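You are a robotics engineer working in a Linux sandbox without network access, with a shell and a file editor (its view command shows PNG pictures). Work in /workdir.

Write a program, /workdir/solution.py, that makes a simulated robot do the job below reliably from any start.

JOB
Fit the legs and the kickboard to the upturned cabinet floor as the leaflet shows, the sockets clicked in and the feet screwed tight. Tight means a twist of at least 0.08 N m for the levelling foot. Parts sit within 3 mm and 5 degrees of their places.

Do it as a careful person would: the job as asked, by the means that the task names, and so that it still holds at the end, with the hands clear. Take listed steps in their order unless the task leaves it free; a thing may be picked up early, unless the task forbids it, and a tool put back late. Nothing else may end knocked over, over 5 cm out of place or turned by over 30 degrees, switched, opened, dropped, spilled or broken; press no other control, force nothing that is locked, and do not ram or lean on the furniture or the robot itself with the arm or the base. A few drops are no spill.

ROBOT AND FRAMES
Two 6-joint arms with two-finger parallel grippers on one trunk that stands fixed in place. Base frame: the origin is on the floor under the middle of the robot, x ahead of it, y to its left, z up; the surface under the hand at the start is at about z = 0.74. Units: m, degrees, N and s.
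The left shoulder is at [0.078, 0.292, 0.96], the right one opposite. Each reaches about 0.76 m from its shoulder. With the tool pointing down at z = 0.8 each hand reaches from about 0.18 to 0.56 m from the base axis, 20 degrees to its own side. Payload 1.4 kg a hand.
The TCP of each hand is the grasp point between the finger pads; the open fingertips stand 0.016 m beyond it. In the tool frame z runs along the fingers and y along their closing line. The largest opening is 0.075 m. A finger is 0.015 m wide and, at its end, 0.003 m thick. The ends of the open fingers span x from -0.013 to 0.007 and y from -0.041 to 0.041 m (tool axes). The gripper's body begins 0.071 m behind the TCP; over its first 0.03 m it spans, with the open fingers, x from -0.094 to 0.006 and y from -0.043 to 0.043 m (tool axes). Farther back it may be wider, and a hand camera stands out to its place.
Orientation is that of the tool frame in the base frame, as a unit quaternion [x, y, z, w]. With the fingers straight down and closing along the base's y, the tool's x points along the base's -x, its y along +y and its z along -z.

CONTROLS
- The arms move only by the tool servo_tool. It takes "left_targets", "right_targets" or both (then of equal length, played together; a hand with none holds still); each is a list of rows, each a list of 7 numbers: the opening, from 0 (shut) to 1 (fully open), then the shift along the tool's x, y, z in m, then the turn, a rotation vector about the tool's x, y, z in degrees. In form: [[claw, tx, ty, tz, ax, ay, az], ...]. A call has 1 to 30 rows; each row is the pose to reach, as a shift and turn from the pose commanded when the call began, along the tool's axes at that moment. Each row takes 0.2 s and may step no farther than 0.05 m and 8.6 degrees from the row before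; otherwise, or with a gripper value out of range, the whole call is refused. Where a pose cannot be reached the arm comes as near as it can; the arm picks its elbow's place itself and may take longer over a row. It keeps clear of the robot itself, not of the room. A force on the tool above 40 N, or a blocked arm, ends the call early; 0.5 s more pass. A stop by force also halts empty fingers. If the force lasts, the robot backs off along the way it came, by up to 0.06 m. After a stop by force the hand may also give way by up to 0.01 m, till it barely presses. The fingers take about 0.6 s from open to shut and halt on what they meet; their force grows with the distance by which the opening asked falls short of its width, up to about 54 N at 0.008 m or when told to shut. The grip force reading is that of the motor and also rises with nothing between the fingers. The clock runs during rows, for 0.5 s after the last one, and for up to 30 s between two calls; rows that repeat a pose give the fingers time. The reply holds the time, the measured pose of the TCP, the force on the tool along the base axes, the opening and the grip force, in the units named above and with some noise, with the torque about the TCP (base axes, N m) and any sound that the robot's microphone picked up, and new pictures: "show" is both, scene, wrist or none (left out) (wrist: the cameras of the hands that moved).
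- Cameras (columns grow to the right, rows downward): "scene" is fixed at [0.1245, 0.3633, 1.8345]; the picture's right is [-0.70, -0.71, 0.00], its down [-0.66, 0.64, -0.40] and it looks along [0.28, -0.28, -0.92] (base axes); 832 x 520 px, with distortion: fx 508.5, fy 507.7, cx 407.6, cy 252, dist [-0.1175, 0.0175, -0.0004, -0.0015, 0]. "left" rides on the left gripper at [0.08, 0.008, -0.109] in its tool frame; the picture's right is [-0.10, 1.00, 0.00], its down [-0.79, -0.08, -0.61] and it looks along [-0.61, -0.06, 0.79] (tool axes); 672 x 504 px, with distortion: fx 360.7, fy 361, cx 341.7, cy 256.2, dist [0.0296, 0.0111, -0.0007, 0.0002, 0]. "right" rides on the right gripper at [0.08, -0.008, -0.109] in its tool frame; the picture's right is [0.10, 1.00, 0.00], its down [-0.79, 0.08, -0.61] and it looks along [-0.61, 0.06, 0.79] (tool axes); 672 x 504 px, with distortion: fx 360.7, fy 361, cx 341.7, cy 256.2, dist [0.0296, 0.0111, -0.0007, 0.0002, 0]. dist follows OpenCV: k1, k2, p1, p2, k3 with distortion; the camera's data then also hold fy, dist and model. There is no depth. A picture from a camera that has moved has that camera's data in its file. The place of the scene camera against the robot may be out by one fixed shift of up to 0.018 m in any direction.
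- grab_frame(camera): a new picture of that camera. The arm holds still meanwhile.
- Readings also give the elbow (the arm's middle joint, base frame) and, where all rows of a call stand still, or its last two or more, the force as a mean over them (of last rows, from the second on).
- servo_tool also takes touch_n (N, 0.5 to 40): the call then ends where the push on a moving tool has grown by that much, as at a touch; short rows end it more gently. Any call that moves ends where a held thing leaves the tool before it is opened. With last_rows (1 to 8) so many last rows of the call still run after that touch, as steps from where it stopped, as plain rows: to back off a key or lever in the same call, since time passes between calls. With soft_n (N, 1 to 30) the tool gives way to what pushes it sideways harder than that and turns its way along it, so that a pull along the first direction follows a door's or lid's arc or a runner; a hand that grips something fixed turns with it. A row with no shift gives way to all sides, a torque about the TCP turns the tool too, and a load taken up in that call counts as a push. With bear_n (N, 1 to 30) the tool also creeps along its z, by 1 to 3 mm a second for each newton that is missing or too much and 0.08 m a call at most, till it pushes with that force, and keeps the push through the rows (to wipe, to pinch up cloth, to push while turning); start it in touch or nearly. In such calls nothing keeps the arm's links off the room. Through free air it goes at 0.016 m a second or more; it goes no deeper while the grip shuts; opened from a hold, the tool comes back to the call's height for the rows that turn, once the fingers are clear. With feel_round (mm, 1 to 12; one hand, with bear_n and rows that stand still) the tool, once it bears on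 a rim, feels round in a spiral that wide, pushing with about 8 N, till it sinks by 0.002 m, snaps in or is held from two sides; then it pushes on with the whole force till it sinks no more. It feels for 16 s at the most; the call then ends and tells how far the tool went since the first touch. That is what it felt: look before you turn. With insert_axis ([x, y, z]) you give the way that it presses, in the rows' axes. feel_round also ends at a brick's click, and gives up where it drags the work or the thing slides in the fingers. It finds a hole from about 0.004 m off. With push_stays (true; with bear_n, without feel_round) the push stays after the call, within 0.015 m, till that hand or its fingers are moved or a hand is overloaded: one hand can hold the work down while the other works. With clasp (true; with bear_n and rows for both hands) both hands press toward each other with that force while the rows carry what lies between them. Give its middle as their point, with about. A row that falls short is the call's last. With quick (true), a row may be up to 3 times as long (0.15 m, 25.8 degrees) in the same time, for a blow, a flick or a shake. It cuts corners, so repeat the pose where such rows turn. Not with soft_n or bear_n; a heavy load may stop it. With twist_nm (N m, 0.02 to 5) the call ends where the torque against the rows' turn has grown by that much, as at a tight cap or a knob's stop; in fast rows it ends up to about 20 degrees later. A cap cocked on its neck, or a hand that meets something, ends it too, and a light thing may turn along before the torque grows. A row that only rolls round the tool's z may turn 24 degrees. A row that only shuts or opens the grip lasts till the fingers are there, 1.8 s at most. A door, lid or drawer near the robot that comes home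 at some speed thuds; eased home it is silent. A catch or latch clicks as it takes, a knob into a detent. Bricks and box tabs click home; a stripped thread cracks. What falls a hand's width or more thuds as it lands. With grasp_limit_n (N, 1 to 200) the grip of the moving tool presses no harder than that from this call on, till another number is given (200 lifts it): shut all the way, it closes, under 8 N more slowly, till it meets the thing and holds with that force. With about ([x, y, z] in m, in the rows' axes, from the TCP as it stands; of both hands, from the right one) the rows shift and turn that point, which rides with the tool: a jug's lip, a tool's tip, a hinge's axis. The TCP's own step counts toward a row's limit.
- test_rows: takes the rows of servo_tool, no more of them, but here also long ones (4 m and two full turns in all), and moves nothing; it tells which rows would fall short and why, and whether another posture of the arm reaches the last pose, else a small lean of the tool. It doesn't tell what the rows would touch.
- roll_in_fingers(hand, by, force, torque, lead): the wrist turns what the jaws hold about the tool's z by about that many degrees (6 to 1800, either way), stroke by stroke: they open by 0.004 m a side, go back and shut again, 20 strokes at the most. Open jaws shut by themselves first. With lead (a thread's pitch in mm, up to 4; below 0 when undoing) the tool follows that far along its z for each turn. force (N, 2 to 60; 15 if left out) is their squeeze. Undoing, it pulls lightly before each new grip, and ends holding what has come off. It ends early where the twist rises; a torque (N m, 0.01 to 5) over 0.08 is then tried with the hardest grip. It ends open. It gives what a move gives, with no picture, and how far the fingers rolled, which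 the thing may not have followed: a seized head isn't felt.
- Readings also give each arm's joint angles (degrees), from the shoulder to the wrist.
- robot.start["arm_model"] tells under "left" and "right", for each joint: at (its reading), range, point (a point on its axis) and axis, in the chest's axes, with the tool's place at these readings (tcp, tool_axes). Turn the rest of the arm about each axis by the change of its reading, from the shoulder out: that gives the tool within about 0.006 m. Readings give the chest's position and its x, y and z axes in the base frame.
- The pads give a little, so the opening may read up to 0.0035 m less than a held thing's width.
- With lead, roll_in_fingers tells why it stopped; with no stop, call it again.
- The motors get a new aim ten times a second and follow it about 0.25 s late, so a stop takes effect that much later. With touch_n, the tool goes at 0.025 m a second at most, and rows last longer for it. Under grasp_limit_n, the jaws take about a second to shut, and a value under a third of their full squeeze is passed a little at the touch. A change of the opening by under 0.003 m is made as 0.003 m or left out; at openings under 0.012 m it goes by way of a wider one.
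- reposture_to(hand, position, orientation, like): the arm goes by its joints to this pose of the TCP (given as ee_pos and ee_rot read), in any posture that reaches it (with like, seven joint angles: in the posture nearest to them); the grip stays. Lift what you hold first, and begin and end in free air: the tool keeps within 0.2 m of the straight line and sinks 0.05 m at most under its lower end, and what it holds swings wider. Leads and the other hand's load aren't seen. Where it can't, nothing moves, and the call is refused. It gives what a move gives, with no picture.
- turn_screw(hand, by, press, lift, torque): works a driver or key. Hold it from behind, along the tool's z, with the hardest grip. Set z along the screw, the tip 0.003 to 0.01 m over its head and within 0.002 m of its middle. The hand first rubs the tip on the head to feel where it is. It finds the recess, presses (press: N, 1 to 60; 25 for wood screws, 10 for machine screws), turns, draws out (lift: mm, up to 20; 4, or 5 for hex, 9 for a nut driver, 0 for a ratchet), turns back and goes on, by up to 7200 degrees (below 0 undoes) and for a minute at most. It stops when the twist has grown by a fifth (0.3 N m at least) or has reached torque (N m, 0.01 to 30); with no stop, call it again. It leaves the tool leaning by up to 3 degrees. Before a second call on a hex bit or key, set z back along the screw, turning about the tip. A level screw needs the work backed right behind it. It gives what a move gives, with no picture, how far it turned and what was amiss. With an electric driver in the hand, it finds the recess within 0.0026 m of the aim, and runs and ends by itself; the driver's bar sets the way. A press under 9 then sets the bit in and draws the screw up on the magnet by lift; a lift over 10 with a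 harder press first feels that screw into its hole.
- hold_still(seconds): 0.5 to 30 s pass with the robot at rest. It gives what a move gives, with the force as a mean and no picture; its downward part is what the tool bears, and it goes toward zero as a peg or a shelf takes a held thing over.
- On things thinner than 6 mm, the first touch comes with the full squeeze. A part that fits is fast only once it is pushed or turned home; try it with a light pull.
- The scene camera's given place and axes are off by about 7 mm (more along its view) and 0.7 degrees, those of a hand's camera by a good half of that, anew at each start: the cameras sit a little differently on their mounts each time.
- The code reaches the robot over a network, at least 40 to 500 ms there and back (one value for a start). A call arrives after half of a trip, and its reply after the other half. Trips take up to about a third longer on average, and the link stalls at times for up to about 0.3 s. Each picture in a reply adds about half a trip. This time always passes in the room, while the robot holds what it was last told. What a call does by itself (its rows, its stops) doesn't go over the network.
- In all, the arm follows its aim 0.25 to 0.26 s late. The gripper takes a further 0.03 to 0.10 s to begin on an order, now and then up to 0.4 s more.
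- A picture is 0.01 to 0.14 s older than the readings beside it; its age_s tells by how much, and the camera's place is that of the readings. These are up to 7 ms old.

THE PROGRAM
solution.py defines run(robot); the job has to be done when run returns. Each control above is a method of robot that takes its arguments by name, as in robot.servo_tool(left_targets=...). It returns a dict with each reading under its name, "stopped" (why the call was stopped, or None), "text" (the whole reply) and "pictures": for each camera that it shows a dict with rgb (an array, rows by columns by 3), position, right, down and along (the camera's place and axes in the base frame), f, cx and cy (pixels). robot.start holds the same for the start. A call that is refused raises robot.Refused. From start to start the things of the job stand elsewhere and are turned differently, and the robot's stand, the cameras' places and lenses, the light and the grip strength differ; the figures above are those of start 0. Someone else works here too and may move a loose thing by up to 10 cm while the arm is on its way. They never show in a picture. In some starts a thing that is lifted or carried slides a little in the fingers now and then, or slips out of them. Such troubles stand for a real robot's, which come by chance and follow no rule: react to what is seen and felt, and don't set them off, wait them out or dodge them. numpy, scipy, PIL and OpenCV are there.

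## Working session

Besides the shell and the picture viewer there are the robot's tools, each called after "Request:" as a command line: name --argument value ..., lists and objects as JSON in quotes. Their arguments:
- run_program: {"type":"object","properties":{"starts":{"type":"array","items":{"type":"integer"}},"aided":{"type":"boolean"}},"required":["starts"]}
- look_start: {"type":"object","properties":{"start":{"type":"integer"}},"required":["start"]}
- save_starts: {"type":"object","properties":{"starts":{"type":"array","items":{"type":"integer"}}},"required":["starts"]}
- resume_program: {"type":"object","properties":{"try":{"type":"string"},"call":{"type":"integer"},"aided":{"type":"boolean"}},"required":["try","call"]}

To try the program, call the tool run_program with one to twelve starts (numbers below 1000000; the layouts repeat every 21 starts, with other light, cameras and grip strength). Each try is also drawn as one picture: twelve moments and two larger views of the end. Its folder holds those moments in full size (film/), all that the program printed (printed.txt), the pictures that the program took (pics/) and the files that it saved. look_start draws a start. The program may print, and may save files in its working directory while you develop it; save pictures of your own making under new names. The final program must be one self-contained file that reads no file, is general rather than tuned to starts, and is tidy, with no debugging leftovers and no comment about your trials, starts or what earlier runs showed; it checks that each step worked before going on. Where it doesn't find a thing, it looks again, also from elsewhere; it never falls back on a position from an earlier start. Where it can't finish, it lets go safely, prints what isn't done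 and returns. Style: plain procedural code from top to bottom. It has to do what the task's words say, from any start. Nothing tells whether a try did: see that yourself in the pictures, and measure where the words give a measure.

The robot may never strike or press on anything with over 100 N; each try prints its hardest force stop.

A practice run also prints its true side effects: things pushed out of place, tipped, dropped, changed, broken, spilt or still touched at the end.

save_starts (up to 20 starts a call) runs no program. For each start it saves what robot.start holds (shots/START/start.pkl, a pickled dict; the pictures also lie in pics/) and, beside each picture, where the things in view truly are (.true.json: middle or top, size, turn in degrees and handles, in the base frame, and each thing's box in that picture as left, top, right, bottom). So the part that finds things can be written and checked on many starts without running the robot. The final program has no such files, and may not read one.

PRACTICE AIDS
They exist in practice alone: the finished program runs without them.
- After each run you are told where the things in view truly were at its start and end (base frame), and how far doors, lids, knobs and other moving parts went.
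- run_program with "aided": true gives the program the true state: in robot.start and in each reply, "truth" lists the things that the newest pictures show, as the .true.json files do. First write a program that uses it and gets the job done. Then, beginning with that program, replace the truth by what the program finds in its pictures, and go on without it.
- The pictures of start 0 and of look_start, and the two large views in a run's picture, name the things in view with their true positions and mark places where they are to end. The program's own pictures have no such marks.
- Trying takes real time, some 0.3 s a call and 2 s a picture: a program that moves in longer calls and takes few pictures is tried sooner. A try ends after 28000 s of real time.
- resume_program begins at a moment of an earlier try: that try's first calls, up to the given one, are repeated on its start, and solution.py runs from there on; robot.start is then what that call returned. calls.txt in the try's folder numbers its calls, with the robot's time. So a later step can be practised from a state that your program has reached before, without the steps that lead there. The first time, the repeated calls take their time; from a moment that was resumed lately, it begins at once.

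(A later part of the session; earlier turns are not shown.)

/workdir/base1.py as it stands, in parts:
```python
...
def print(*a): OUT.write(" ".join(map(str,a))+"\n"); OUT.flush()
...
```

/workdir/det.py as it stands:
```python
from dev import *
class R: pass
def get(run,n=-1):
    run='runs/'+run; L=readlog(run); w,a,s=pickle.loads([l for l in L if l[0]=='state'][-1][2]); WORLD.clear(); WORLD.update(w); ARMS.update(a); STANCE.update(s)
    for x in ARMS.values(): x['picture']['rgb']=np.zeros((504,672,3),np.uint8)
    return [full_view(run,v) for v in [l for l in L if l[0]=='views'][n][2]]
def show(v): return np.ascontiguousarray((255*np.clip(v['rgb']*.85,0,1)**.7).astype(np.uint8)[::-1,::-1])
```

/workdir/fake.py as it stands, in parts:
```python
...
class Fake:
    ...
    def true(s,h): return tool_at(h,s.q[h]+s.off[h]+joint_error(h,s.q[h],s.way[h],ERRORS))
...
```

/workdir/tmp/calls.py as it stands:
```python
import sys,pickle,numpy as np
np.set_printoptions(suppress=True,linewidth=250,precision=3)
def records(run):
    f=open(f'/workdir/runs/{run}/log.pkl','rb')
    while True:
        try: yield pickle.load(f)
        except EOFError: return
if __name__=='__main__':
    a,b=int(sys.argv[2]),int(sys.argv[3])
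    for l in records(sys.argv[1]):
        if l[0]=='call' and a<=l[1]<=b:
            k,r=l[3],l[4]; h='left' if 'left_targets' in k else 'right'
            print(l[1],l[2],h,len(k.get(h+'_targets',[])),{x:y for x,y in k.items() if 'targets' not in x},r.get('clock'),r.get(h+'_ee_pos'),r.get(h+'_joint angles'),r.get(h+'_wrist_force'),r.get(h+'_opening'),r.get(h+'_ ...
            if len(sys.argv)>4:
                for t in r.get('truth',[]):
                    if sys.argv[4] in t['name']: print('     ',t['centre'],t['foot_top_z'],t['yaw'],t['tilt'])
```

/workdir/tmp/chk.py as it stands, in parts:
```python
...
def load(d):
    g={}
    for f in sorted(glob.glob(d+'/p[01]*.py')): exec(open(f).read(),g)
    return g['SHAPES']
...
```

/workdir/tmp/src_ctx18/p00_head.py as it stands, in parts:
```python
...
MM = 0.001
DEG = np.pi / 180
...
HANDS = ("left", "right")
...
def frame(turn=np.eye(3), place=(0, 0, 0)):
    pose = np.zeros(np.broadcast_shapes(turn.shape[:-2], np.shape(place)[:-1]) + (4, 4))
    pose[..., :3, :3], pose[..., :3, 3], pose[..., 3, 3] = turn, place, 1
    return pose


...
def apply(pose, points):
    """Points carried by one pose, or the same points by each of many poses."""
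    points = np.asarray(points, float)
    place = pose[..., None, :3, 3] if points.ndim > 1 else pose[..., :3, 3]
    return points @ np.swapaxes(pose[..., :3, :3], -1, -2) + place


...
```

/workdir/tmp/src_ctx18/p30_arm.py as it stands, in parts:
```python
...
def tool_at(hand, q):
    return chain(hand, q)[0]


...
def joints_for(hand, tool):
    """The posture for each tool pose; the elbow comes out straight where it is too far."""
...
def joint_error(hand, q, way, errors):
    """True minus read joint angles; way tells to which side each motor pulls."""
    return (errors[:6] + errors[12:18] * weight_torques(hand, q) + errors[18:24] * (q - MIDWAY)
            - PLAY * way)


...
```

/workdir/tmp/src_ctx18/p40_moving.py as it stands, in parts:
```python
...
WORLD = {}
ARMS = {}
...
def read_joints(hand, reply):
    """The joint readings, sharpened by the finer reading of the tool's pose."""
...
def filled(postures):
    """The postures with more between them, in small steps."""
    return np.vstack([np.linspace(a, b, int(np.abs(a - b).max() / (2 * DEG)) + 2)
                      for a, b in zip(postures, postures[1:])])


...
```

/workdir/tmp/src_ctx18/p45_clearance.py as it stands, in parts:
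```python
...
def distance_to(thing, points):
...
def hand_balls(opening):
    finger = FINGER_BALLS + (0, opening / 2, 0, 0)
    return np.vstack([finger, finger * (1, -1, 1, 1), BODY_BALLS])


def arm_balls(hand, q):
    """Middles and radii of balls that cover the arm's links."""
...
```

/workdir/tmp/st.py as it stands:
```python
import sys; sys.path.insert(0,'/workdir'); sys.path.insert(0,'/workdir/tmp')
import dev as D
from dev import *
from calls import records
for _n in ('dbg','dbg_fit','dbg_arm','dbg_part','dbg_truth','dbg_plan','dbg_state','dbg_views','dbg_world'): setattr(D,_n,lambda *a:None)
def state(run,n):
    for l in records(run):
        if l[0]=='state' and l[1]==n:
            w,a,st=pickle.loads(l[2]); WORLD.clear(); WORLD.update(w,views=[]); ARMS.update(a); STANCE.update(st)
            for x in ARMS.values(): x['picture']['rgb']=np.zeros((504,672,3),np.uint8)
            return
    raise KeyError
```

```bash
cd /workdir; for r in runs/045_start* runs/048_start* runs/049_start*; do echo "${r#runs/} $(grep -h -E 'sliding (28|22|16|11)|s board' $r/out.txt | tail -10 | sed -E 's/^[0-9]+ [0-9]+s (sliding )?//; s/[][,]//g' | awk '{printf "%s: %.1f %.1f/%.1f %.0f | ", $1,$2,$3,$6,($4+$7)/2}')"; done
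```

```text
045_start67 28: 2.2 -3.3/-3.0 26 | 22: 1.9 -3.4/-2.9 23 | 16: 1.7 -3.5/-3.3 17 | 11: 1.1 -4.2/-3.7 13 | board: 2.1 -5.3/0.2 -2 | 
045_start68 28: -1.2 -0.6/1.1 14 | 22: -1.0 -0.7/0.4 11 | 16: -0.7 -0.6/-0.7 12 | 11: -0.4 -1.0/0.1 9 | board: -0.9 -0.8/1.6 -2 | 
045_start69 28: -1.4 -1.5/0.5 21 | 22: -1.2 -1.5/0.5 20 | 16: -0.7 -1.5/0.3 16 | 11: -0.3 -1.4/0.2 13 | board: -2.2 1.1/0.8 -0 | 
045_start70 28: -0.6 -1.9/-1.2 16 | 22: 0.5 -1.4/-1.5 20 | 16: 0.6 -1.9/-1.3 16 | 11: 1.2 -2.3/-1.0 12 | board: -0.1 -0.8/-0.9 -0 | 
045_start71 28: -0.5 -1.0/-0.6 20 | 22: -0.7 -1.1/-0.8 18 | 16: -0.9 -1.1/-0.9 13 | 11: -1.1 -1.1/-0.7 10 | board: -2.1 -0.8/-0.3 -0 | 
045_start73 28: -1.1 -0.0/-2.4 18 | 22: -0.1 -1.6/-0.4 20 | 16: -1.0 0.0/-3.2 12 | 11: -0.2 -0.4/-2.3 10 | board: 1.0 -1.9/-1.9 -1 | 
045_start74 
045_start76 28: 0.2 -0.1/-0.8 18 | 22: 0.9 -0.3/0.1 15 | 16: 0.8 -0.3/-0.8 15 | 11: 0.5 -0.3/-1.3 12 | board: -1.3 -0.5/-1.6 -1 | 
045_start77 28: -1.4 -0.3/0.2 20 | 22: -1.1 -0.5/0.1 19 | 16: -0.7 -0.6/0.2 15 | 11: -0.4 -0.6/0.2 7 | board: -2.0 -0.2/-0.9 -0 | 
045_start78 28: 0.3 -0.3/1.0 16 | 22: 0.1 0.4/-0.1 14 | 16: -0.2 -0.0/0.1 14 | 11: 0.2 -0.1/-0.0 10 | board: -0.8 -0.2/-0.3 -1 | 
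045_start79 28: 2.2 -1.5/-0.7 28 | 22: -0.4 -0.9/-0.3 24 | 16: -0.2 -0.8/-0.1 24 | 28: 1.2 -0.7/0.2 25 | 22: 0.9 -1.0/0.0 23 | 16: 1.2 -1.1/-0.8 16 | 11: 0.6 -1.2/-0.3 15 | board: 0.8 -0.6/-1.8 1 | 
045_start80 28: 2.2 6.8/-1.2 15 | 22: 3.3 6.9/0.2 18 | 16: 3.3 7.7/0.3 6 | 11: 3.2 7.6/1.0 5 | 28: 2.7 -0.4/-0.6 27 | 22: -0.0 -2.0/-1.4 15 | 16: -0.8 -2.4/-1.8 16 | 11: -0.7 -2.7/-2.0 10 | board: 2.4 -0.1/-0.8 -0 | 
048_start102 28: -1.9 -0.2/-0.5 20 | 22: 4.3 -2.7/-3.6 22 | 16: 1.5 -2.3/-3.9 15 | 11: 0.6 -2.2/-3.6 10 | board: -1.3 -1.3/-0.6 1 | 
048_start103 28: 0.6 0.3/-1.5 15 | 22: 1.1 1.8/-0.8 17 | 16: 0.5 3.7/-3.4 9 | 11: -0.1 4.8/-0.6 5 | board: 0.2 3.8/1.2 -1 | 
048_start104 28: -1.9 5.3/4.5 44 | 28: 1.3 -0.2/-0.5 32 | 22: -1.0 -0.5/-0.7 28 | 16: -0.9 -0.6/-0.8 21 | 11: 0.8 -0.4/-1.2 16 | 
048_start84 28: 1.5 -0.6/0.1 19 | 22: 1.4 -0.6/0.1 19 | 16: 0.1 -0.8/0.0 15 | 11: -0.9 -0.9/-0.2 4 | board: -3.1 1.2/-0.5 -1 | 
048_start85 28: 0.1 -0.1/-0.7 25 | 22: 0.1 -0.2/-0.7 23 | 16: -0.4 -0.4/-0.6 15 | 11: -0.8 -0.4/-0.4 12 | board: 0.0 -0.4/-0.5 -1 | 
048_start86 
048_start87 28: -0.6 -0.6/0.4 19 | 22: -0.3 -0.8/-0.0 18 | 16: -0.3 -0.6/-0.2 15 | 11: -0.1 -0.5/-0.2 11 | board: -0.2 -0.9/-0.2 -0 | 
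048_start91 28: -1.3 -1.3/-0.9 8 | 22: -1.9 -1.1/-1.0 13 | 16: -1.7 -1.1/-0.7 12 | 11: -1.3 -1.6/-1.0 1 | board: 1.3 -1.2/-1.3 0 | 
048_start93 28: 0.4 -0.9/0.4 26 | 22: 1.4 -1.1/-1.4 16 | 16: 0.7 -1.1/-1.5 14 | 11: 0.9 -1.3/-2.2 9 | board: 0.4 -1.3/-2.0 0 | 
048_start95 
048_start96 28: -1.2 0.4/0.7 16 | 22: -2.8 0.1/-0.5 11 | 16: -2.9 -0.0/0.8 11 | 11: -3.0 -0.2/0.9 1 | board: -0.5 0.4/0.2 -2 | 
048_start97 28: 2.3 -0.4/0.1 17 | 22: -0.1 -0.9/-0.5 13 | 16: -0.2 -1.0/-0.5 13 | 11: -0.4 -1.1/-0.5 6 | board: -0.3 -1.0/-0.3 -1 | 
049_start105 11: 0.6 2.0/2.1 20 | 28: -0.3 0.3/0.8 24 | 22: 0.6 0.4/0.4 21 | 16: 0.8 0.9/1.3 20 | 11: 1.2 1.2/3.0 18 | 28: 0.0 0.2/-0.1 26 | 22: -0.1 -0.2/-0.4 20 | 16: -0.2 -0.3/-0.4 17 | 11: -1.0 -0.9/-0.8 6 | board: 0.9 -0.7/-1.1 0 | 
049_start106 28: 1.7 -0.0/1.4 24 | 22: 0.4 -0.1/0.8 18 | 16: -0.8 0.1/1.9 13 | 11: -0.5 0.0/1.3 10 | board: -0.4 0.4/1.8 -2 | 
049_start107 28: 1.0 -0.5/-0.3 22 | 22: 0.7 -0.1/0.3 19 | 16: 0.6 -0.4/-0.0 16 | 11: 0.1 -0.6/-0.4 13 | board: -0.4 -0.5/-0.8 -0 | 
049_start108 28: -0.4 -0.8/-0.3 15 | 22: 0.1 -1.1/-1.0 10 | 16: -0.0 -1.2/-0.7 11 | 11: 0.1 -1.7/-1.1 6 | board: -0.3 -1.7/-1.4 0 | 
049_start109 28: -5.0 -0.8/-1.1 25 | 22: -3.9 -0.9/-1.2 22 | 16: -3.0 -0.9/-1.1 14 | 11: -2.8 -1.0/-1.3 10 | board: -0.9 -0.1/-0.6 -2 | 
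049_start112 28: -0.3 -0.7/-0.7 19 | 22: 0.1 -0.8/-0.9 19 | 16: 0.2 -0.6/-0.9 10 | 11: 0.2 -0.7/-0.9 9 | board: 1.2 -0.4/-0.9 -0 | 
049_start116 
049_start118 28: 0.8 -0.9/-0.5 17 | 22: -0.1 -1.0/-0.8 14 | 16: -0.3 -1.0/-0.6 15 | 11: -0.2 -1.2/-1.0 7 | board: 0.0 -1.1/-0.7 -0 | 
049_start119 28: -1.1 -1.5/-0.5 20 | 22: -0.7 -1.2/-0.4 15 | 16: -0.6 -1.0/-0.3 15 | 11: -0.5 -1.1/-0.1 12 | board: -0.8 -0.7/-0.5 -0 | 
049_start122 
049_start124 28: -0.1 -0.9/-0.9 21 | 22: -0.4 -1.0/-0.5 15 | 16: -1.2 -1.3/-1.1 6 | 11: -1.2 -1.3/-0.9 1 | board: -0.5 -1.3/-0.7 -0 | 
049_start125 28: -0.0 -1.3/-1.3 27 | 22: 0.7 -1.4/-1.9 18 | 16: 0.4 -1.5/-2.1 14 | 11: -0.3 -1.5/-2.1 15 | board: -2.3 1.8/2.1 -2 | 
```

```bash
cd /workdir; for p in "049_start112 692" "049_start124 642" "048_start103 632"; do set -- $p; echo $1; awk -v n=$2 '$1>=n-6 && $1<=n' runs/$1/out.txt | grep -v resync | cut -c1-170 | tail -7; grep WORLD runs/$1/out.txt | tail -1 | cut -c1-300; done; grep STATE runs/049_start105/out.txt | tail -5
```

```text
049_start112
687 1480s foot height 1.06
687 1480s fit floor holes 0.87 489 d [-1.7 -1.5 -0.9 -0.1  0.   0.1] sd [0.1 0.1 0.2 0.  0.1 0. ] at [507.1 184.3 755.1] -88.7 0.1
687 1480s lean [-0.4 -1.3]
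687 1480s STATE step
687 1480s PLAN foot [ 534. -371.  773.] tilt 0 right seat 1 slant 10 pad [ 0.  0. 52.] [-8. 55. 65. 51. 89. -4.]
692 1498s fit m foot 0.16 20 d [-3.9  3.   0.2 -0.   0.   8.2] sd [0.9 1.3 1.5 1.5 0.9 3.3] at [ 530.5 -368.1  741.6] -3.2 0.1
692 1498s TROUBLE a foot isn't where it was
735 1593s WORLD floor[458, 68, 748] block[586, -238, 762] board[661, 70, 801] stand[659, 71, 755] leaflet[835, -115, 872] foot[330, -127, 772] foot[599, -483, 759]t70
049_start124
639 1474s foot height 2.88
639 1474s fit floor holes 0.96 325 d [-0.1 -1.9  0.2 -0.  -0.  -0. ] sd [0.1 0.1 0.3 0.1 0.  0. ] at [340.9 -80.1 756.2] -89.5 0.0
639 1474s lean [3.51 0.7 ]
639 1474s STATE step
639 1474s PLAN foot [ 667. -341.  772.] tilt 0 right seat 0 slant 35 pad [ 0.  0. 54.] [-4. 64. 53. 29. 87. -5.]
642 1485s fit m foot 0.23 32 d [-3.1 -0.7  0.8  0.  -0.   5.6] sd [1.8 0.7 0.8 0.7 1.2 2. ] at [ 664.  -341.8  741. ] 14.1 0.0
642 1485s TROUBLE a foot isn't where it was
715 1682s WORLD floor[414, 36, 748] block[551, -268, 762] board[613, 43, 803] stand[613, 43, 755] leaflet[845, -255, 872] foot[676, -29, 771]
048_start103
629 1543s foot height 3
629 1543s fit floor holes 0.92 317 d [-0.1 -1.5  0.3 -0.1 -0.1 -0. ] sd [0.1 0.1 0.3 0.1 0.1 0. ] at [341.6 -78.5 756.3] -89.5 0.2
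629 1543s lean [3.2  0.96]
629 1543s STATE step
629 1543s PLAN foot [ 668. -341.  773.] tilt 0 right seat 0 slant 35 pad [ 0.  0. 54.] [-3. 65. 53. 29. 92.  3.]
632 1554s fit m foot 0.25 33 d [-3.5  0.5 -2.2 -0.   0.   3.8] sd [1.9 0.9 0.9 1.  1.3 2. ] at [ 664.3 -340.3  738.8] 11.9 0.1
632 1554s TROUBLE a foot isn't where it was
744 1865s WORLD floor[415, 38, 748] block[552, -268, 762] board[612, 43, 804] stand[613, 44, 755] leaflet[840, -250, 872] foot[678, -27, 773]
613 1598s STATE step
637 1660s STATE step
697 1824s STATE step
849 2149s STATE step
890 2243s STATE 
```

```bash
cd /workdir; grep -h WORLD runs/049_start124/out.txt | head -1 | cut -c1-700; grep -h -E "confirm foot|s part" runs/049_start124/out.txt | head -40 | cut -c1-100; python3 - <<E
import json,glob
for s in (19,7):
  for t in json.load(open(glob.glob(f'shots/{s}/pics/*scene.true.json')[0])):
    if 'foot' in t['name']: print(s,{k:v for k,v in t.items() if k in('name','centre','tilt')})
E
grep -h WORLD runs/049_start112/out.txt | head -1 | cut -c1-700; grep -h PLAN runs/049_start112/out.txt | grep foot | cut -c1-150; cat tmp/d5.py
```

```text
97 221s WORLD floor[414, 37, 748] block[551, -268, 762] board[613, 43, 803] stand[613, 43, 755] leaflet[845, -255, 872] leg[435, 290, 788] leg[591, 275, 790] foot[302, -193, 773] clip[399, -230, 749] leg[681, 345, 789] leg[324, 371, 788] socket[527, 457, 759] socket[342, 306, 758] socket[531, 346, 759] socket[431, 460, 759] foot[667, -341, 772] clip[346, -378, 749] foot[495, -382, 772] foot[667, -341, 773]
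97 221s part [435. 290. 788.] 0.87
97 221s part [595. 275. 788.] 0.84
97 221s confirm foot [588. 273. 772.] 0.01 0.26
97 221s part [ 300. -195.  772.] 0.83
97 221s confirm foot [ 302. -193.  773.] 0.13 0.87
97 221s part [ 400. -230.  748.] 0.79
97 221s part [680. 345. 788.] 0.78
97 221s confirm foot [676. 346. 771.] 0.01 0.26
97 221s part [325. 370. 788.] 0.77
97 221s part [525. 455. 759.] 0.74
97 221s part [340. 305. 759.] 0.71
97 221s part [530. 345. 759.] 0.71
97 221s part [430. 460. 759.] 0.7
97 221s part [ 670. -340.  772.] 0.68
97 221s confirm foot [ 667. -341.  772.] 0.03 0.99
97 221s part [ 345. -380.  748.] 0.67
97 221s part [ 495. -380.  772.] 0.59
97 221s confirm foot [ 495. -382.  772.] 0.15 0.92
97 221s part [403. 436. 765.] 0.49
97 221s confirm foot [407. 448. 754.] 78.22 0.53
97 221s confirm foot [413. 441. 759.] 93.17 0.58
97 221s confirm foot [412. 441. 757.] 85.55 0.48
97 221s confirm foot [407. 443. 762.] 62.54 0.49
97 221s confirm foot [399. 443. 760.] 58.18 0.48
97 221s confirm foot [396. 441. 765.] 74.13 0.33
97 221s confirm foot [403. 441. 761.] 72.22 0.47
97 221s confirm foot [412. 442. 760.] 69.92 0.44
97 221s confirm foot [405. 445. 766.] 79.99 0.48
97 221s part [411. 425. 765.] 0.45
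97 221s confirm foot [412. 426. 761.] 78.12 0.41
97 221s confirm foot [416. 430. 765.] 95.39 0.46
97 221s confirm foot [420. 439. 757.] 62.5 0.48
97 221s confirm foot [414. 422. 756.] 71.37 0.38
97 221s confirm foot [412. 424. 758.] 52.97 0.37
97 221s confirm foot [413. 426. 767.] 69.41 0.37
97 221s confirm foot [406. 435. 763.] 59.6 0.44
97 221s confirm foot [413. 430. 763.] 81.82 0.46
97 221s confirm foot [412. 428. 766.] 82.06 0.32
97 221s confirm foot [413. 439. 766.] 82.39 0.42
97 221s part [ 410. -220.  772.] 0.44
98 214s WORLD floor[458, 67, 748] block[586, -238, 762] board[660, 70, 803] stand[659, 71, 755] leaflet[835, -115, 872] foot[330, -128, 773] leg[570, 343, 788] leg[372, 412, 788] socket[388, 313, 758] leg[642, 303, 787] clip[456, -199, 748] foot[434, -117, 772] foot[343, -287, 773] socket[490, 323, 759] socket[512, 482, 759] foot[534, -371, 773] socket[681, 415, 758] clip[437, -320, 748] leg[745, 218, 786]
471 995s PLAN foot [ 343. -287.  773.] tilt 0 right seat 3 slant 25 pad [ 0.  0. 53.] [ -4.  12. 136.  23.  67. -66.]
598 1266s PLAN foot [ 434. -117.  772.] tilt 0 left seat 2 slant 25 pad [ 0.  0. 53.] [48. 60. 56. 39. 90.  0.]
687 1480s PLAN foot [ 534. -371.  773.] tilt 0 right seat 1 slant 10 pad [ 0.  0. 52.] [-8. 55. 65. 51. 89. -4.]
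735 1593s PLAN foot [ 599. -483.  759.] tilt 70 right seat 1 slant 40 pad [ 0.  0. 53.] [-11.  56.  77.  18. 119.  42.]
825 1827s PLAN foot [ 330. -127.  772.] tilt 0 left seat 0 slant 10 pad [ 0.  0. 52.] [58. 63. 49. 58. 90.  1.]
import sys,time; sys.path.insert(0,'/workdir')
from det import *
import dev, fake, glob
dev.dbg=lambda *a: print('  ',*[round(float(x),2) if isinstance(x,(float,np.floating)) else x for x in a]) if '-v' in sys.argv else None
for s in [int(a) for a in sys.argv[1:] if a!='-v']:
    V=get(glob.glob("runs/02[89]_start%d"%s)[0][5:]); WORLD["things"]=[WORLD["floor"]]; WORLD["plan"]={}; t=time.time(); find_things(V,False); th=fake.things_of(s)
    G=WORLD['floor']['pose']@inverse([t for t in th if t['kind']=='floor'][0]['pose']); out=[]
    for x in th:
        c=things_of(x['kind']); P=G@x['pose']
        if x['kind']=='floor': continue
        m=min(c,key=lambda y:np.linalg.norm(y['pose'][:2,3]-P[:2,3]),default=None)
        if m is None: out.append(x['kind']+' NONE'); continue
        d=step_between(P,m['pose']); dy=wrap(yaw_of(m['pose'])-yaw_of(P),2*np.pi/LIMITS[x["kind"]][0])/DEG
        if np.hypot(*d[:2])>.004 or abs(d[2])>.003 or tilt_of(m['pose'])>3*DEG or (abs(dy)>5 and x['kind']!='foot'): out.append('%s %s y%.0f t%.0f'%(x['kind'],(d[:3]*1000).round(),dy,tilt_of(m['pose'])/DEG))
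    print(s,'%.0fs'%(time.time()-t),len(WORLD['things']),out)
Traceback (most recent call last):
  File "<stdin>", line 4, in <module>
TypeError: string indices must be integers, not 'str'
```

```bash
cd /workdir; ls runs/049_start112 runs/049_start112/film; cat runs/049_start112/printed.txt | tail -5; cat tmp/kn.py; sed -n '687,694p' runs/049_start112/calls.txt | cut -c1-200; python3 - <<E
import json,glob
for s in (19,7):
  d=json.load(open(glob.glob(f'shots/{s}/pics/*scene.true.json')[0]))
  d=d if isinstance(d,list) else d[[k for k in d if isinstance(d[k],list)][0]]
  for t in d:
    if 'foot' in t['name']: print(s,{k:v for k,v in t.items() if k in('name','centre','tilt')})
E
```

```text
runs/049_start112:
calls.txt
film
film.png
fits
log.pkl
out.txt
pics
printed.txt
solution.py

runs/049_start112/film:
00_0s.png
01_50s.png
02_101s.png
03_193s.png
04_327s.png
05_510s.png
06_740s.png
07_914s.png
08_1125s.png
09_1459s.png
10_1801s.png
11_2144s.png
Trouble: a foot isn't where it was.
All parts are fitted.
# kn.py RUNGLOB : things that moved while not in a hand
import sys,glob,re,numpy as np
from calls import records
from scipy.optimize import linear_sum_assignment as lsa
K={'cabinet leg':'leg','leg socket':'sock','levelling foot':'foot','plinth clip':'clip','cabinet floor':'FLOOR','green kickboard':'board'}
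for d in sorted(sum([glob.glob('/workdir/runs/'+p) for p in sys.argv[1:]],[]),key=lambda s:int(s.split('start')[1])):
    run=d.split('/')[-1]; prev=None; out=[]; plast=None
    for l in records(run):
        if l[0]!='call' or 'truth' not in l[4] or 'left_ee_pos' not in l[4]: continue
        r=l[4]; tr=[t for t in r['truth'] if t['name'] in K]
        hands=[(np.array(r[h+'_ee_pos']),r[h+'_grasp_force']) for h in ('left','right')]
        if prev:
            ev=[]
            for name in K:
                a=[t for t in prev if t['name']==name]; b=[t for t in tr if t['name']==name]
                if not a or not b: continue
                C=np.array([[np.linalg.norm(np.subtract(x['centre'],y['centre'])) for y in b] for x in a])
                for i,j in zip(*lsa(np.sqrt(C))):
                    x,y=a[i],b[j]; dy=abs((x['yaw']-y['yaw']+180)%360-180)
                    reach=.2 if K[name]=='board' else .075
                    held=any(np.linalg.norm(p-t['centre'])<reach and g>5 for t,hs in ((x,plast),(y,hands)) for p,g in hs)
                    if len(a)!=len(b) and C[i,j]>.03: continue
                    if K[name]=='FLOOR':
                        if C[i,j]>.0035 or dy>1.5 or y['tilt']>1: ev.append('FLOOR%.0fmm/%d/t%d'%(C[i,j]*1e3,dy,y['tilt']))
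                    elif not held and (C[i,j]>.0045 or abs(x['tilt']-y['tilt'])>3): ev.append('%s(%.0f,%.0f)%.0fmm/t%d>%d'%(K[name],x['centre'][0]*1e3,x['centre'][1]*1e3,C[i,j]*1e3,x['tilt'],y['tilt']))
            if ev: out.append('%d:'%l[1]+','.join(ev[:2])+('+%d'%(len(ev)-2) if len(ev)>2 else ''))
        prev=tr; plast=hands
    print(run,*out[:14],'...' if len(out)>14 else '')
687 1479.7 s servo_tool
688 1485.5 s reposture_to
689 1489.2 s servo_tool
690 1492.0 s servo_tool
691 1492.8 s reposture_to
692 1497.5 s servo_tool
693 1498.5 s reposture_to
694 1500.7 s servo_tool
19 {'name': 'levelling foot', 'centre': [0.297, -0.2, 0.772], 'tilt': 0}
19 {'name': 'levelling foot', 'centre': [0.66, -0.356, 0.772], 'tilt': 0}
19 {'name': 'levelling foot', 'centre': [0.486, -0.393, 0.772], 'tilt': 0}
19 {'name': 'levelling foot', 'centre': [0.676, -0.044, 0.772], 'tilt': 0}
7 {'name': 'levelling foot', 'centre': [0.337, -0.123, 0.772], 'tilt': 0}
7 {'name': 'levelling foot', 'centre': [0.44, -0.112, 0.772], 'tilt': 0}
7 {'name': 'levelling foot', 'centre': [0.546, -0.364, 0.772], 'tilt': 0}
7 {'name': 'levelling foot', 'centre': [0.352, -0.282, 0.772], 'tilt': 0}
```

```bash
cd /workdir; ls runs/049_start112/pics | grep png | awk -F_ '$1>=680 && $1<=700' | tr '\n' ' '; python3 - <<E
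import cv2,numpy as np,glob
r='runs/049_start112/'
ims=[cv2.imread(r+'film/'+f) for f in ('08_1125s.png','09_1459s.png','10_1801s.png')]
ims=[cv2.resize(i,(660,int(660*i.shape[0]/i.shape[1]))) for i in ims]
p=cv2.imread(glob.glob(r+'pics/692_right.png')[0])[::-1,::-1]; ims.append(cv2.resize(p,ims[0].shape[1::-1]))
cv2.imwrite('tmp/a.png',np.vstack([np.hstack(ims[:2]),np.hstack(ims[2:])]))
E
cd tmp; python3 - <<E
from st import *
L=[l for l in records('049_start112') if l[0]=='call' and 686<=l[1]<=693]
for l in L: print(l[1],l[2],list(l[3])[:1],len(l[3].get('right_targets',l[3].get('left_targets',[]))),l[4]['right_ee_pos'],l[4]['right_wrist_force'],l[4]['left_ee_pos'],l[4].get('heard'))
E
```

```text
680_left.png 684_left.png 687_left.png 688_left.png 691_left.png 697_left.png 686 servo_tool ['left_targets'] 4 [0.2791, -0.4574, 1.295] [0.2, -1.2, 0.1] [0.5106, 0.1939, 0.8898] None
687 servo_tool ['left_targets'] 5 [0.2791, -0.4574, 1.295] [-0.5, -1.3, 0.7] [0.5124, 0.1939, 0.9154] None
688 reposture_to ['hand'] 0 [0.279, -0.4574, 1.2951] [-0.7, -0.3, 0.2] [0.5134, 0.1938, 0.9168] None
689 servo_tool ['left_targets'] 15 [0.279, -0.4574, 1.2951] [-0.3, -0.1, 0.4] [0.4295, 0.4132, 1.1699] None
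690 servo_tool ['left_targets'] 11 [0.279, -0.4574, 1.2952] [-0.5, -0.9, 0.5] [0.2739, 0.4579, 1.2884] None
691 reposture_to ['hand'] 0 [0.2791, -0.4573, 1.2951] [-0.7, 1.0, -2.7] [0.274, 0.458, 1.2885] None
692 servo_tool ['right_targets'] 20 [0.5441, -0.3615, 0.8698] [0.2, -0.3, 2.5] [0.2738, 0.4582, 1.2882] None
693 reposture_to ['hand'] 0 [0.5439, -0.3623, 0.8703] [-4.0, 0.4, -1.2] [0.2738, 0.4583, 1.2881] NoneTraceback (most recent call last):
  File "<stdin>", line 5, in <module>
IndexError: list index out of range
```

View /workdir/tmp/a.png

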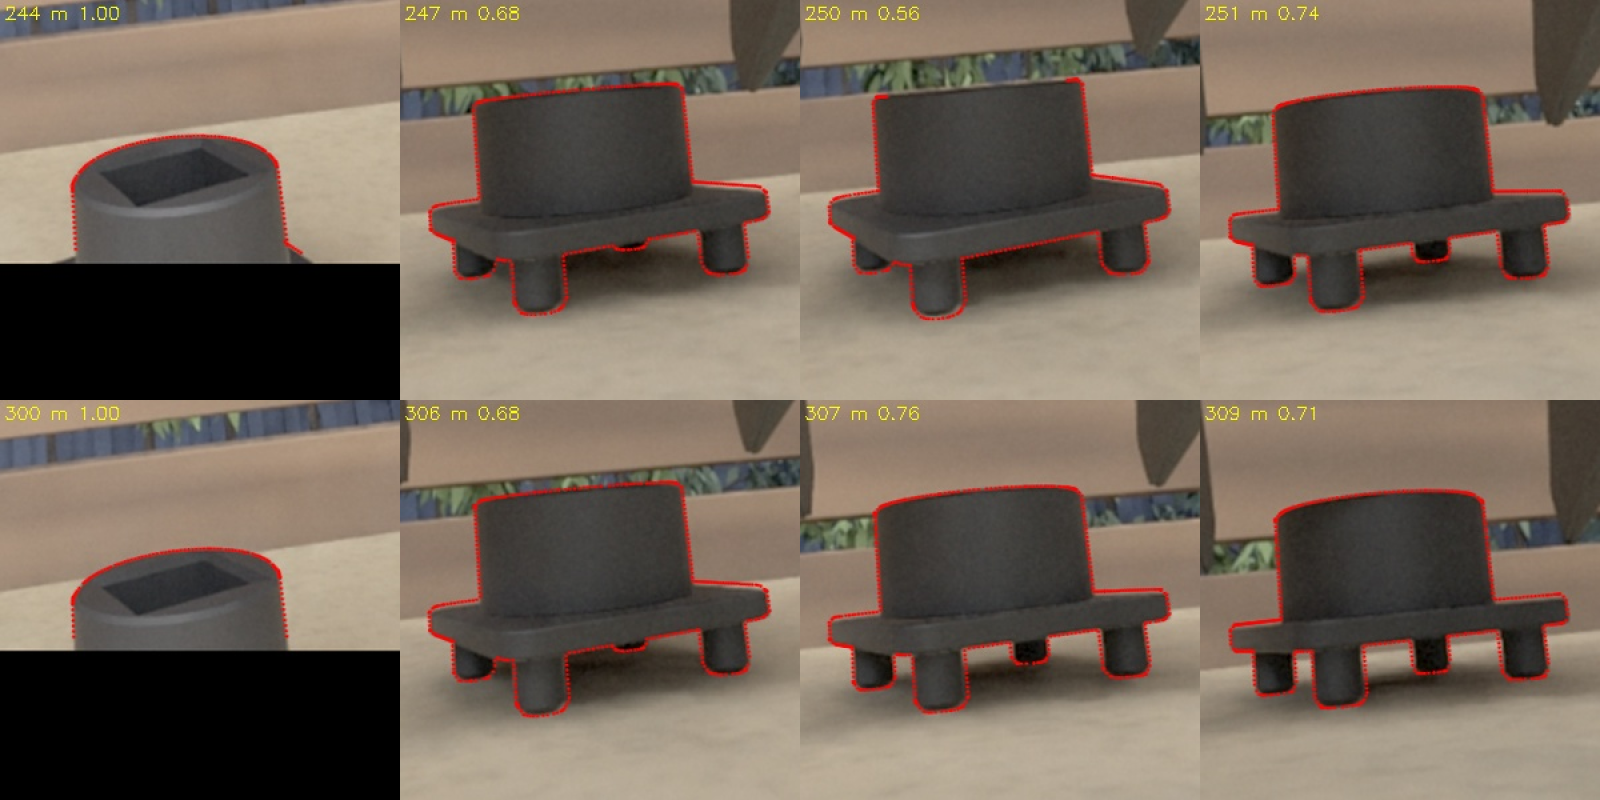

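```bash
cd /workdir; cat tmp/pics.py; python3 - <<E
import cv2,numpy as np,glob
r='runs/049_start112/'
ims=[cv2.imread(r+'film/'+f) for f in ('07_914s.png','08_1125s.png','09_1459s.png','10_1801s.png')]
ims=[cv2.resize(i,(700,int(700*i.shape[0]/i.shape[1]))) for i in ims]
cv2.imwrite('tmp/a.png',np.vstack([np.hstack(ims[:2]),np.hstack(ims[2:])]))
E
```

```text
import sys; sys.path.insert(0,'/workdir')
from dev import *
run='runs/'+sys.argv[1]; ims=[]
for a in sys.argv[2].split(','):
    h={'l':'left','r':'right','s':'scene'}[a[-1]]
    im=cv2.imread(pic_file(run,(int(a[:-1]),h)))[::-1,::-1].copy(); im=(255*(im/255.)**.7).astype(np.uint8); cv2.putText(im,a,(3,14),0,.5,(0,255,255),1); ims.append(im)
w=int(sys.argv[3]) if len(sys.argv)>3 else 2
while len(ims)%w: ims.append(ims[0]*0)
cv2.imwrite('/workdir/tmp/a.png',np.vstack([np.hstack(ims[i:i+w]) for i in range(0,len(ims),w)]))
```

View /workdir/tmp/a.png

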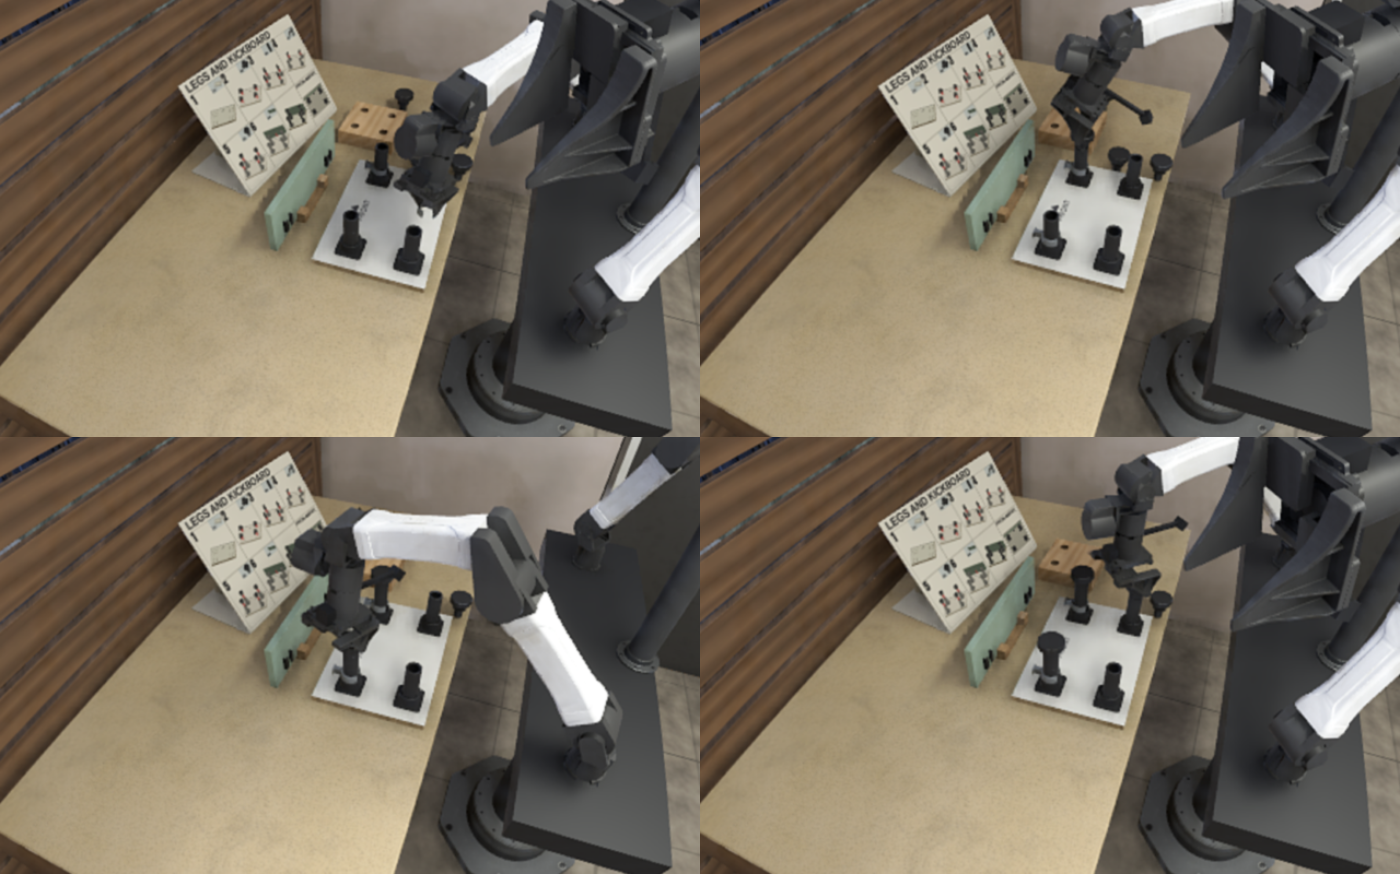

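```bash
cd /workdir/tmp; export OMP_NUM_THREADS=1 OPENBLAS_NUM_THREADS=1; cat > n2.py <<'E'
from st import *
run=sys.argv[1]; state(run,int(sys.argv[2])); xy=np.array(eval(sys.argv[3]))*MM
th=min(WORLD['things'],key=lambda t:np.linalg.norm(t['pose'][:2,3]-xy)); print(th['kind'])
L=[l for l in records(run) if l[0]=='call' and 98<=l[1]<=int(sys.argv[4])]
prev=None; out=[]
for l in L:
    for h in HANDS:
        if prev and h+'_targets' in l[3]:
            q=read_joints(h,prev[4]); T=tool_at(h,q); rows=np.array(l[3][h+'_targets'])
            P=T@frame(Rotation.from_rotvec(rows[:,4:]*DEG).as_matrix(),rows[:,1:4])
            Q=joints_for(h,P); Q=np.vstack([q,Q]); Q=Q+joint_error(h,Q,0,ARMS[h]['errors']); Q=filled(Q)
            b=hand_balls(rows[0,0]*.075); g=distance_to(th,apply(tool_at(h,Q),b[:,:3]))-b[:,3]
            m,r=arm_balls(h,Q); g2=distance_to(th,m)-r
            if min(g.min(),g2.min())<.06: out.append((l[1],h[0],round(g.min()/MM),round(g2.min()/MM)))
    prev=l
print(out)
E
python3 n2.py 049_start112 687 "(534,-371)" 693; grep -E "PLAN (clip|foot)" ../runs/049_start112/out.txt | cut -c1-150
```

```text
foot
[(390, 'r', 48, 153), (391, 'r', 49, 155), (392, 'r', 33, 139), (393, 'r', 39, 139), (394, 'r', 39, 139), (396, 'r', 58, 165), (692, 'r', 27, 194)]
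385 816s PLAN clip [ 437. -320.  748.] tilt 0 right seat 3 slant 20 pad [ 0.  0. 14.] [ -0.  34. 114.  20. 105.  49.]
416 881s PLAN clip [ 456. -199.  748.] tilt 0 right seat None slant 12 pad [ 0.  0. 16.] [14. 43. 97. 34. 99. 52.] to [385.  33. 756.] tilt 0
440 929s PLAN clip [387.  34. 764.] tilt 0 left seat 2 slant 12 pad [ 0.  0. 13.] [ 40.  43.  92.  38.  80. -50.]
471 995s PLAN foot [ 343. -287.  773.] tilt 0 right seat 3 slant 25 pad [ 0.  0. 53.] [ -4.  12. 136.  23.  67. -66.]
598 1266s PLAN foot [ 434. -117.  772.] tilt 0 left seat 2 slant 25 pad [ 0.  0. 53.] [48. 60. 56. 39. 90.  0.]
687 1480s PLAN foot [ 534. -371.  773.] tilt 0 right seat 1 slant 10 pad [ 0.  0. 52.] [-8. 55. 65. 51. 89. -4.]
735 1593s PLAN foot [ 599. -483.  759.] tilt 70 right seat 1 slant 40 pad [ 0.  0. 53.] [-11.  56.  77.  18. 119.  42.]
825 1827s PLAN foot [ 330. -127.  772.] tilt 0 left seat 0 slant 10 pad [ 0.  0. 52.] [58. 63. 49. 58. 90.  1.]
```

```bash
cd /workdir; ls runs/049_start112/fits | awk -F_ '$1>=385 && $1<=397' | tr '\n' ' '; python3 tmp/pics.py 049_start112 390r,692r 2
```

```text
0385_161_floor_holes.jpg 0385_162_m_leg.jpg 0388_163_m_clip.jpg 0391_164_m_clip.jpg 0392_165_m_clip.jpg 0396_166_m_clip.jpg Traceback (most recent call last):
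  File "/workdir/tmp/pics.py", line 6, in <module>
    im=cv2.imread(pic_file(run,(int(a[:-1]),h)))[::-1,::-1].copy(); im=(255*(im/255.)**.7).astype(np.uint8); cv2.putText(im,a,(3,14),0,.5,(0,255,255),1); ims.append(im)
                  ~~~~~~~~^^^^^^^^^^^^^^^^^^^^^
  File "/workdir/dev.py", line 32, in pic_file
    return _PM[run][call]
           ~~~~~~~~^^^^^^
KeyError: (390, 'right')
```

View /workdir/tmp/a.png

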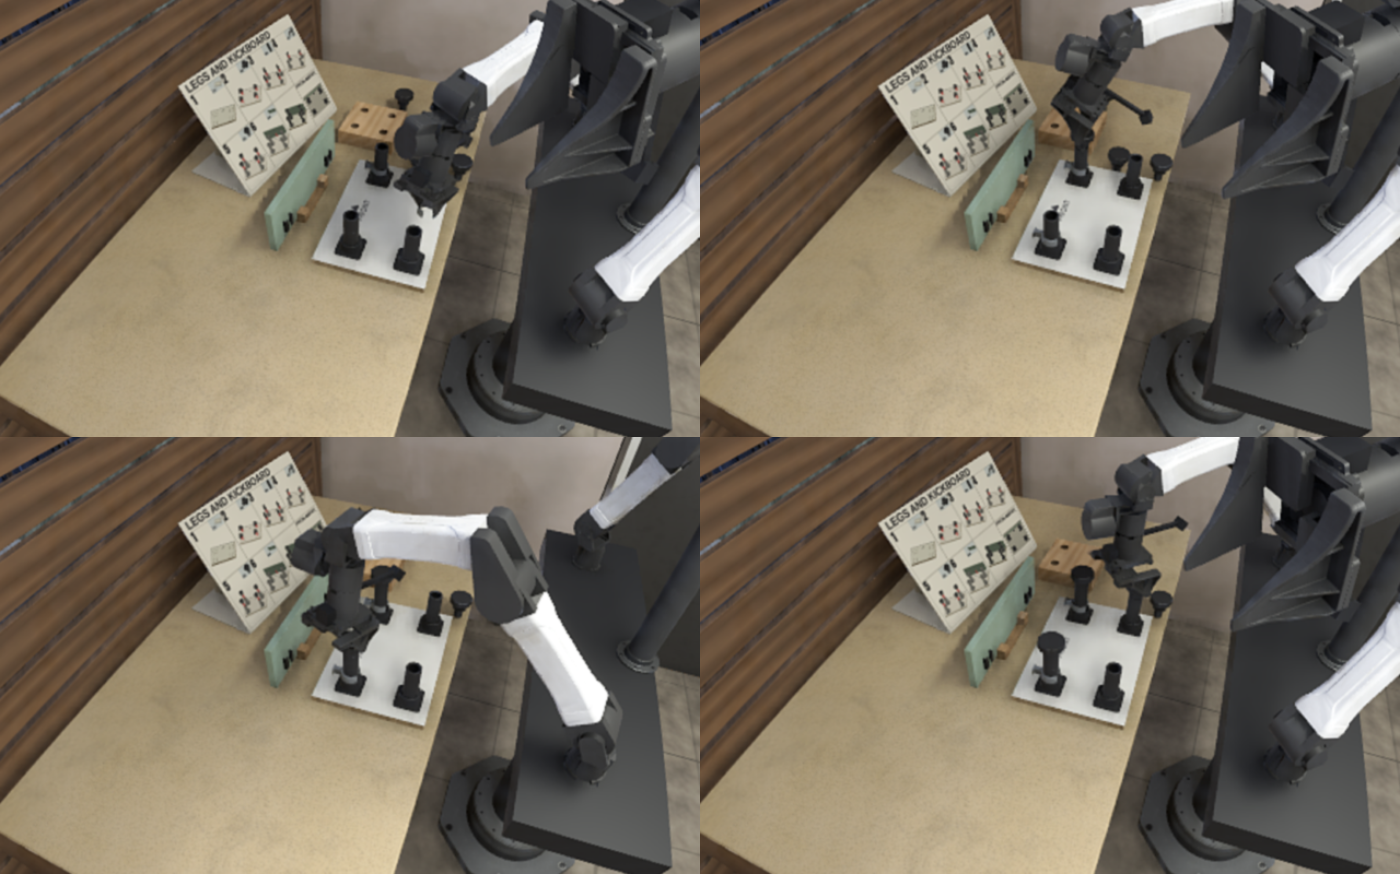

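```bash
cd /workdir; python3 tmp/pics.py 049_start112 692r 1
```

```text
(no output)
```

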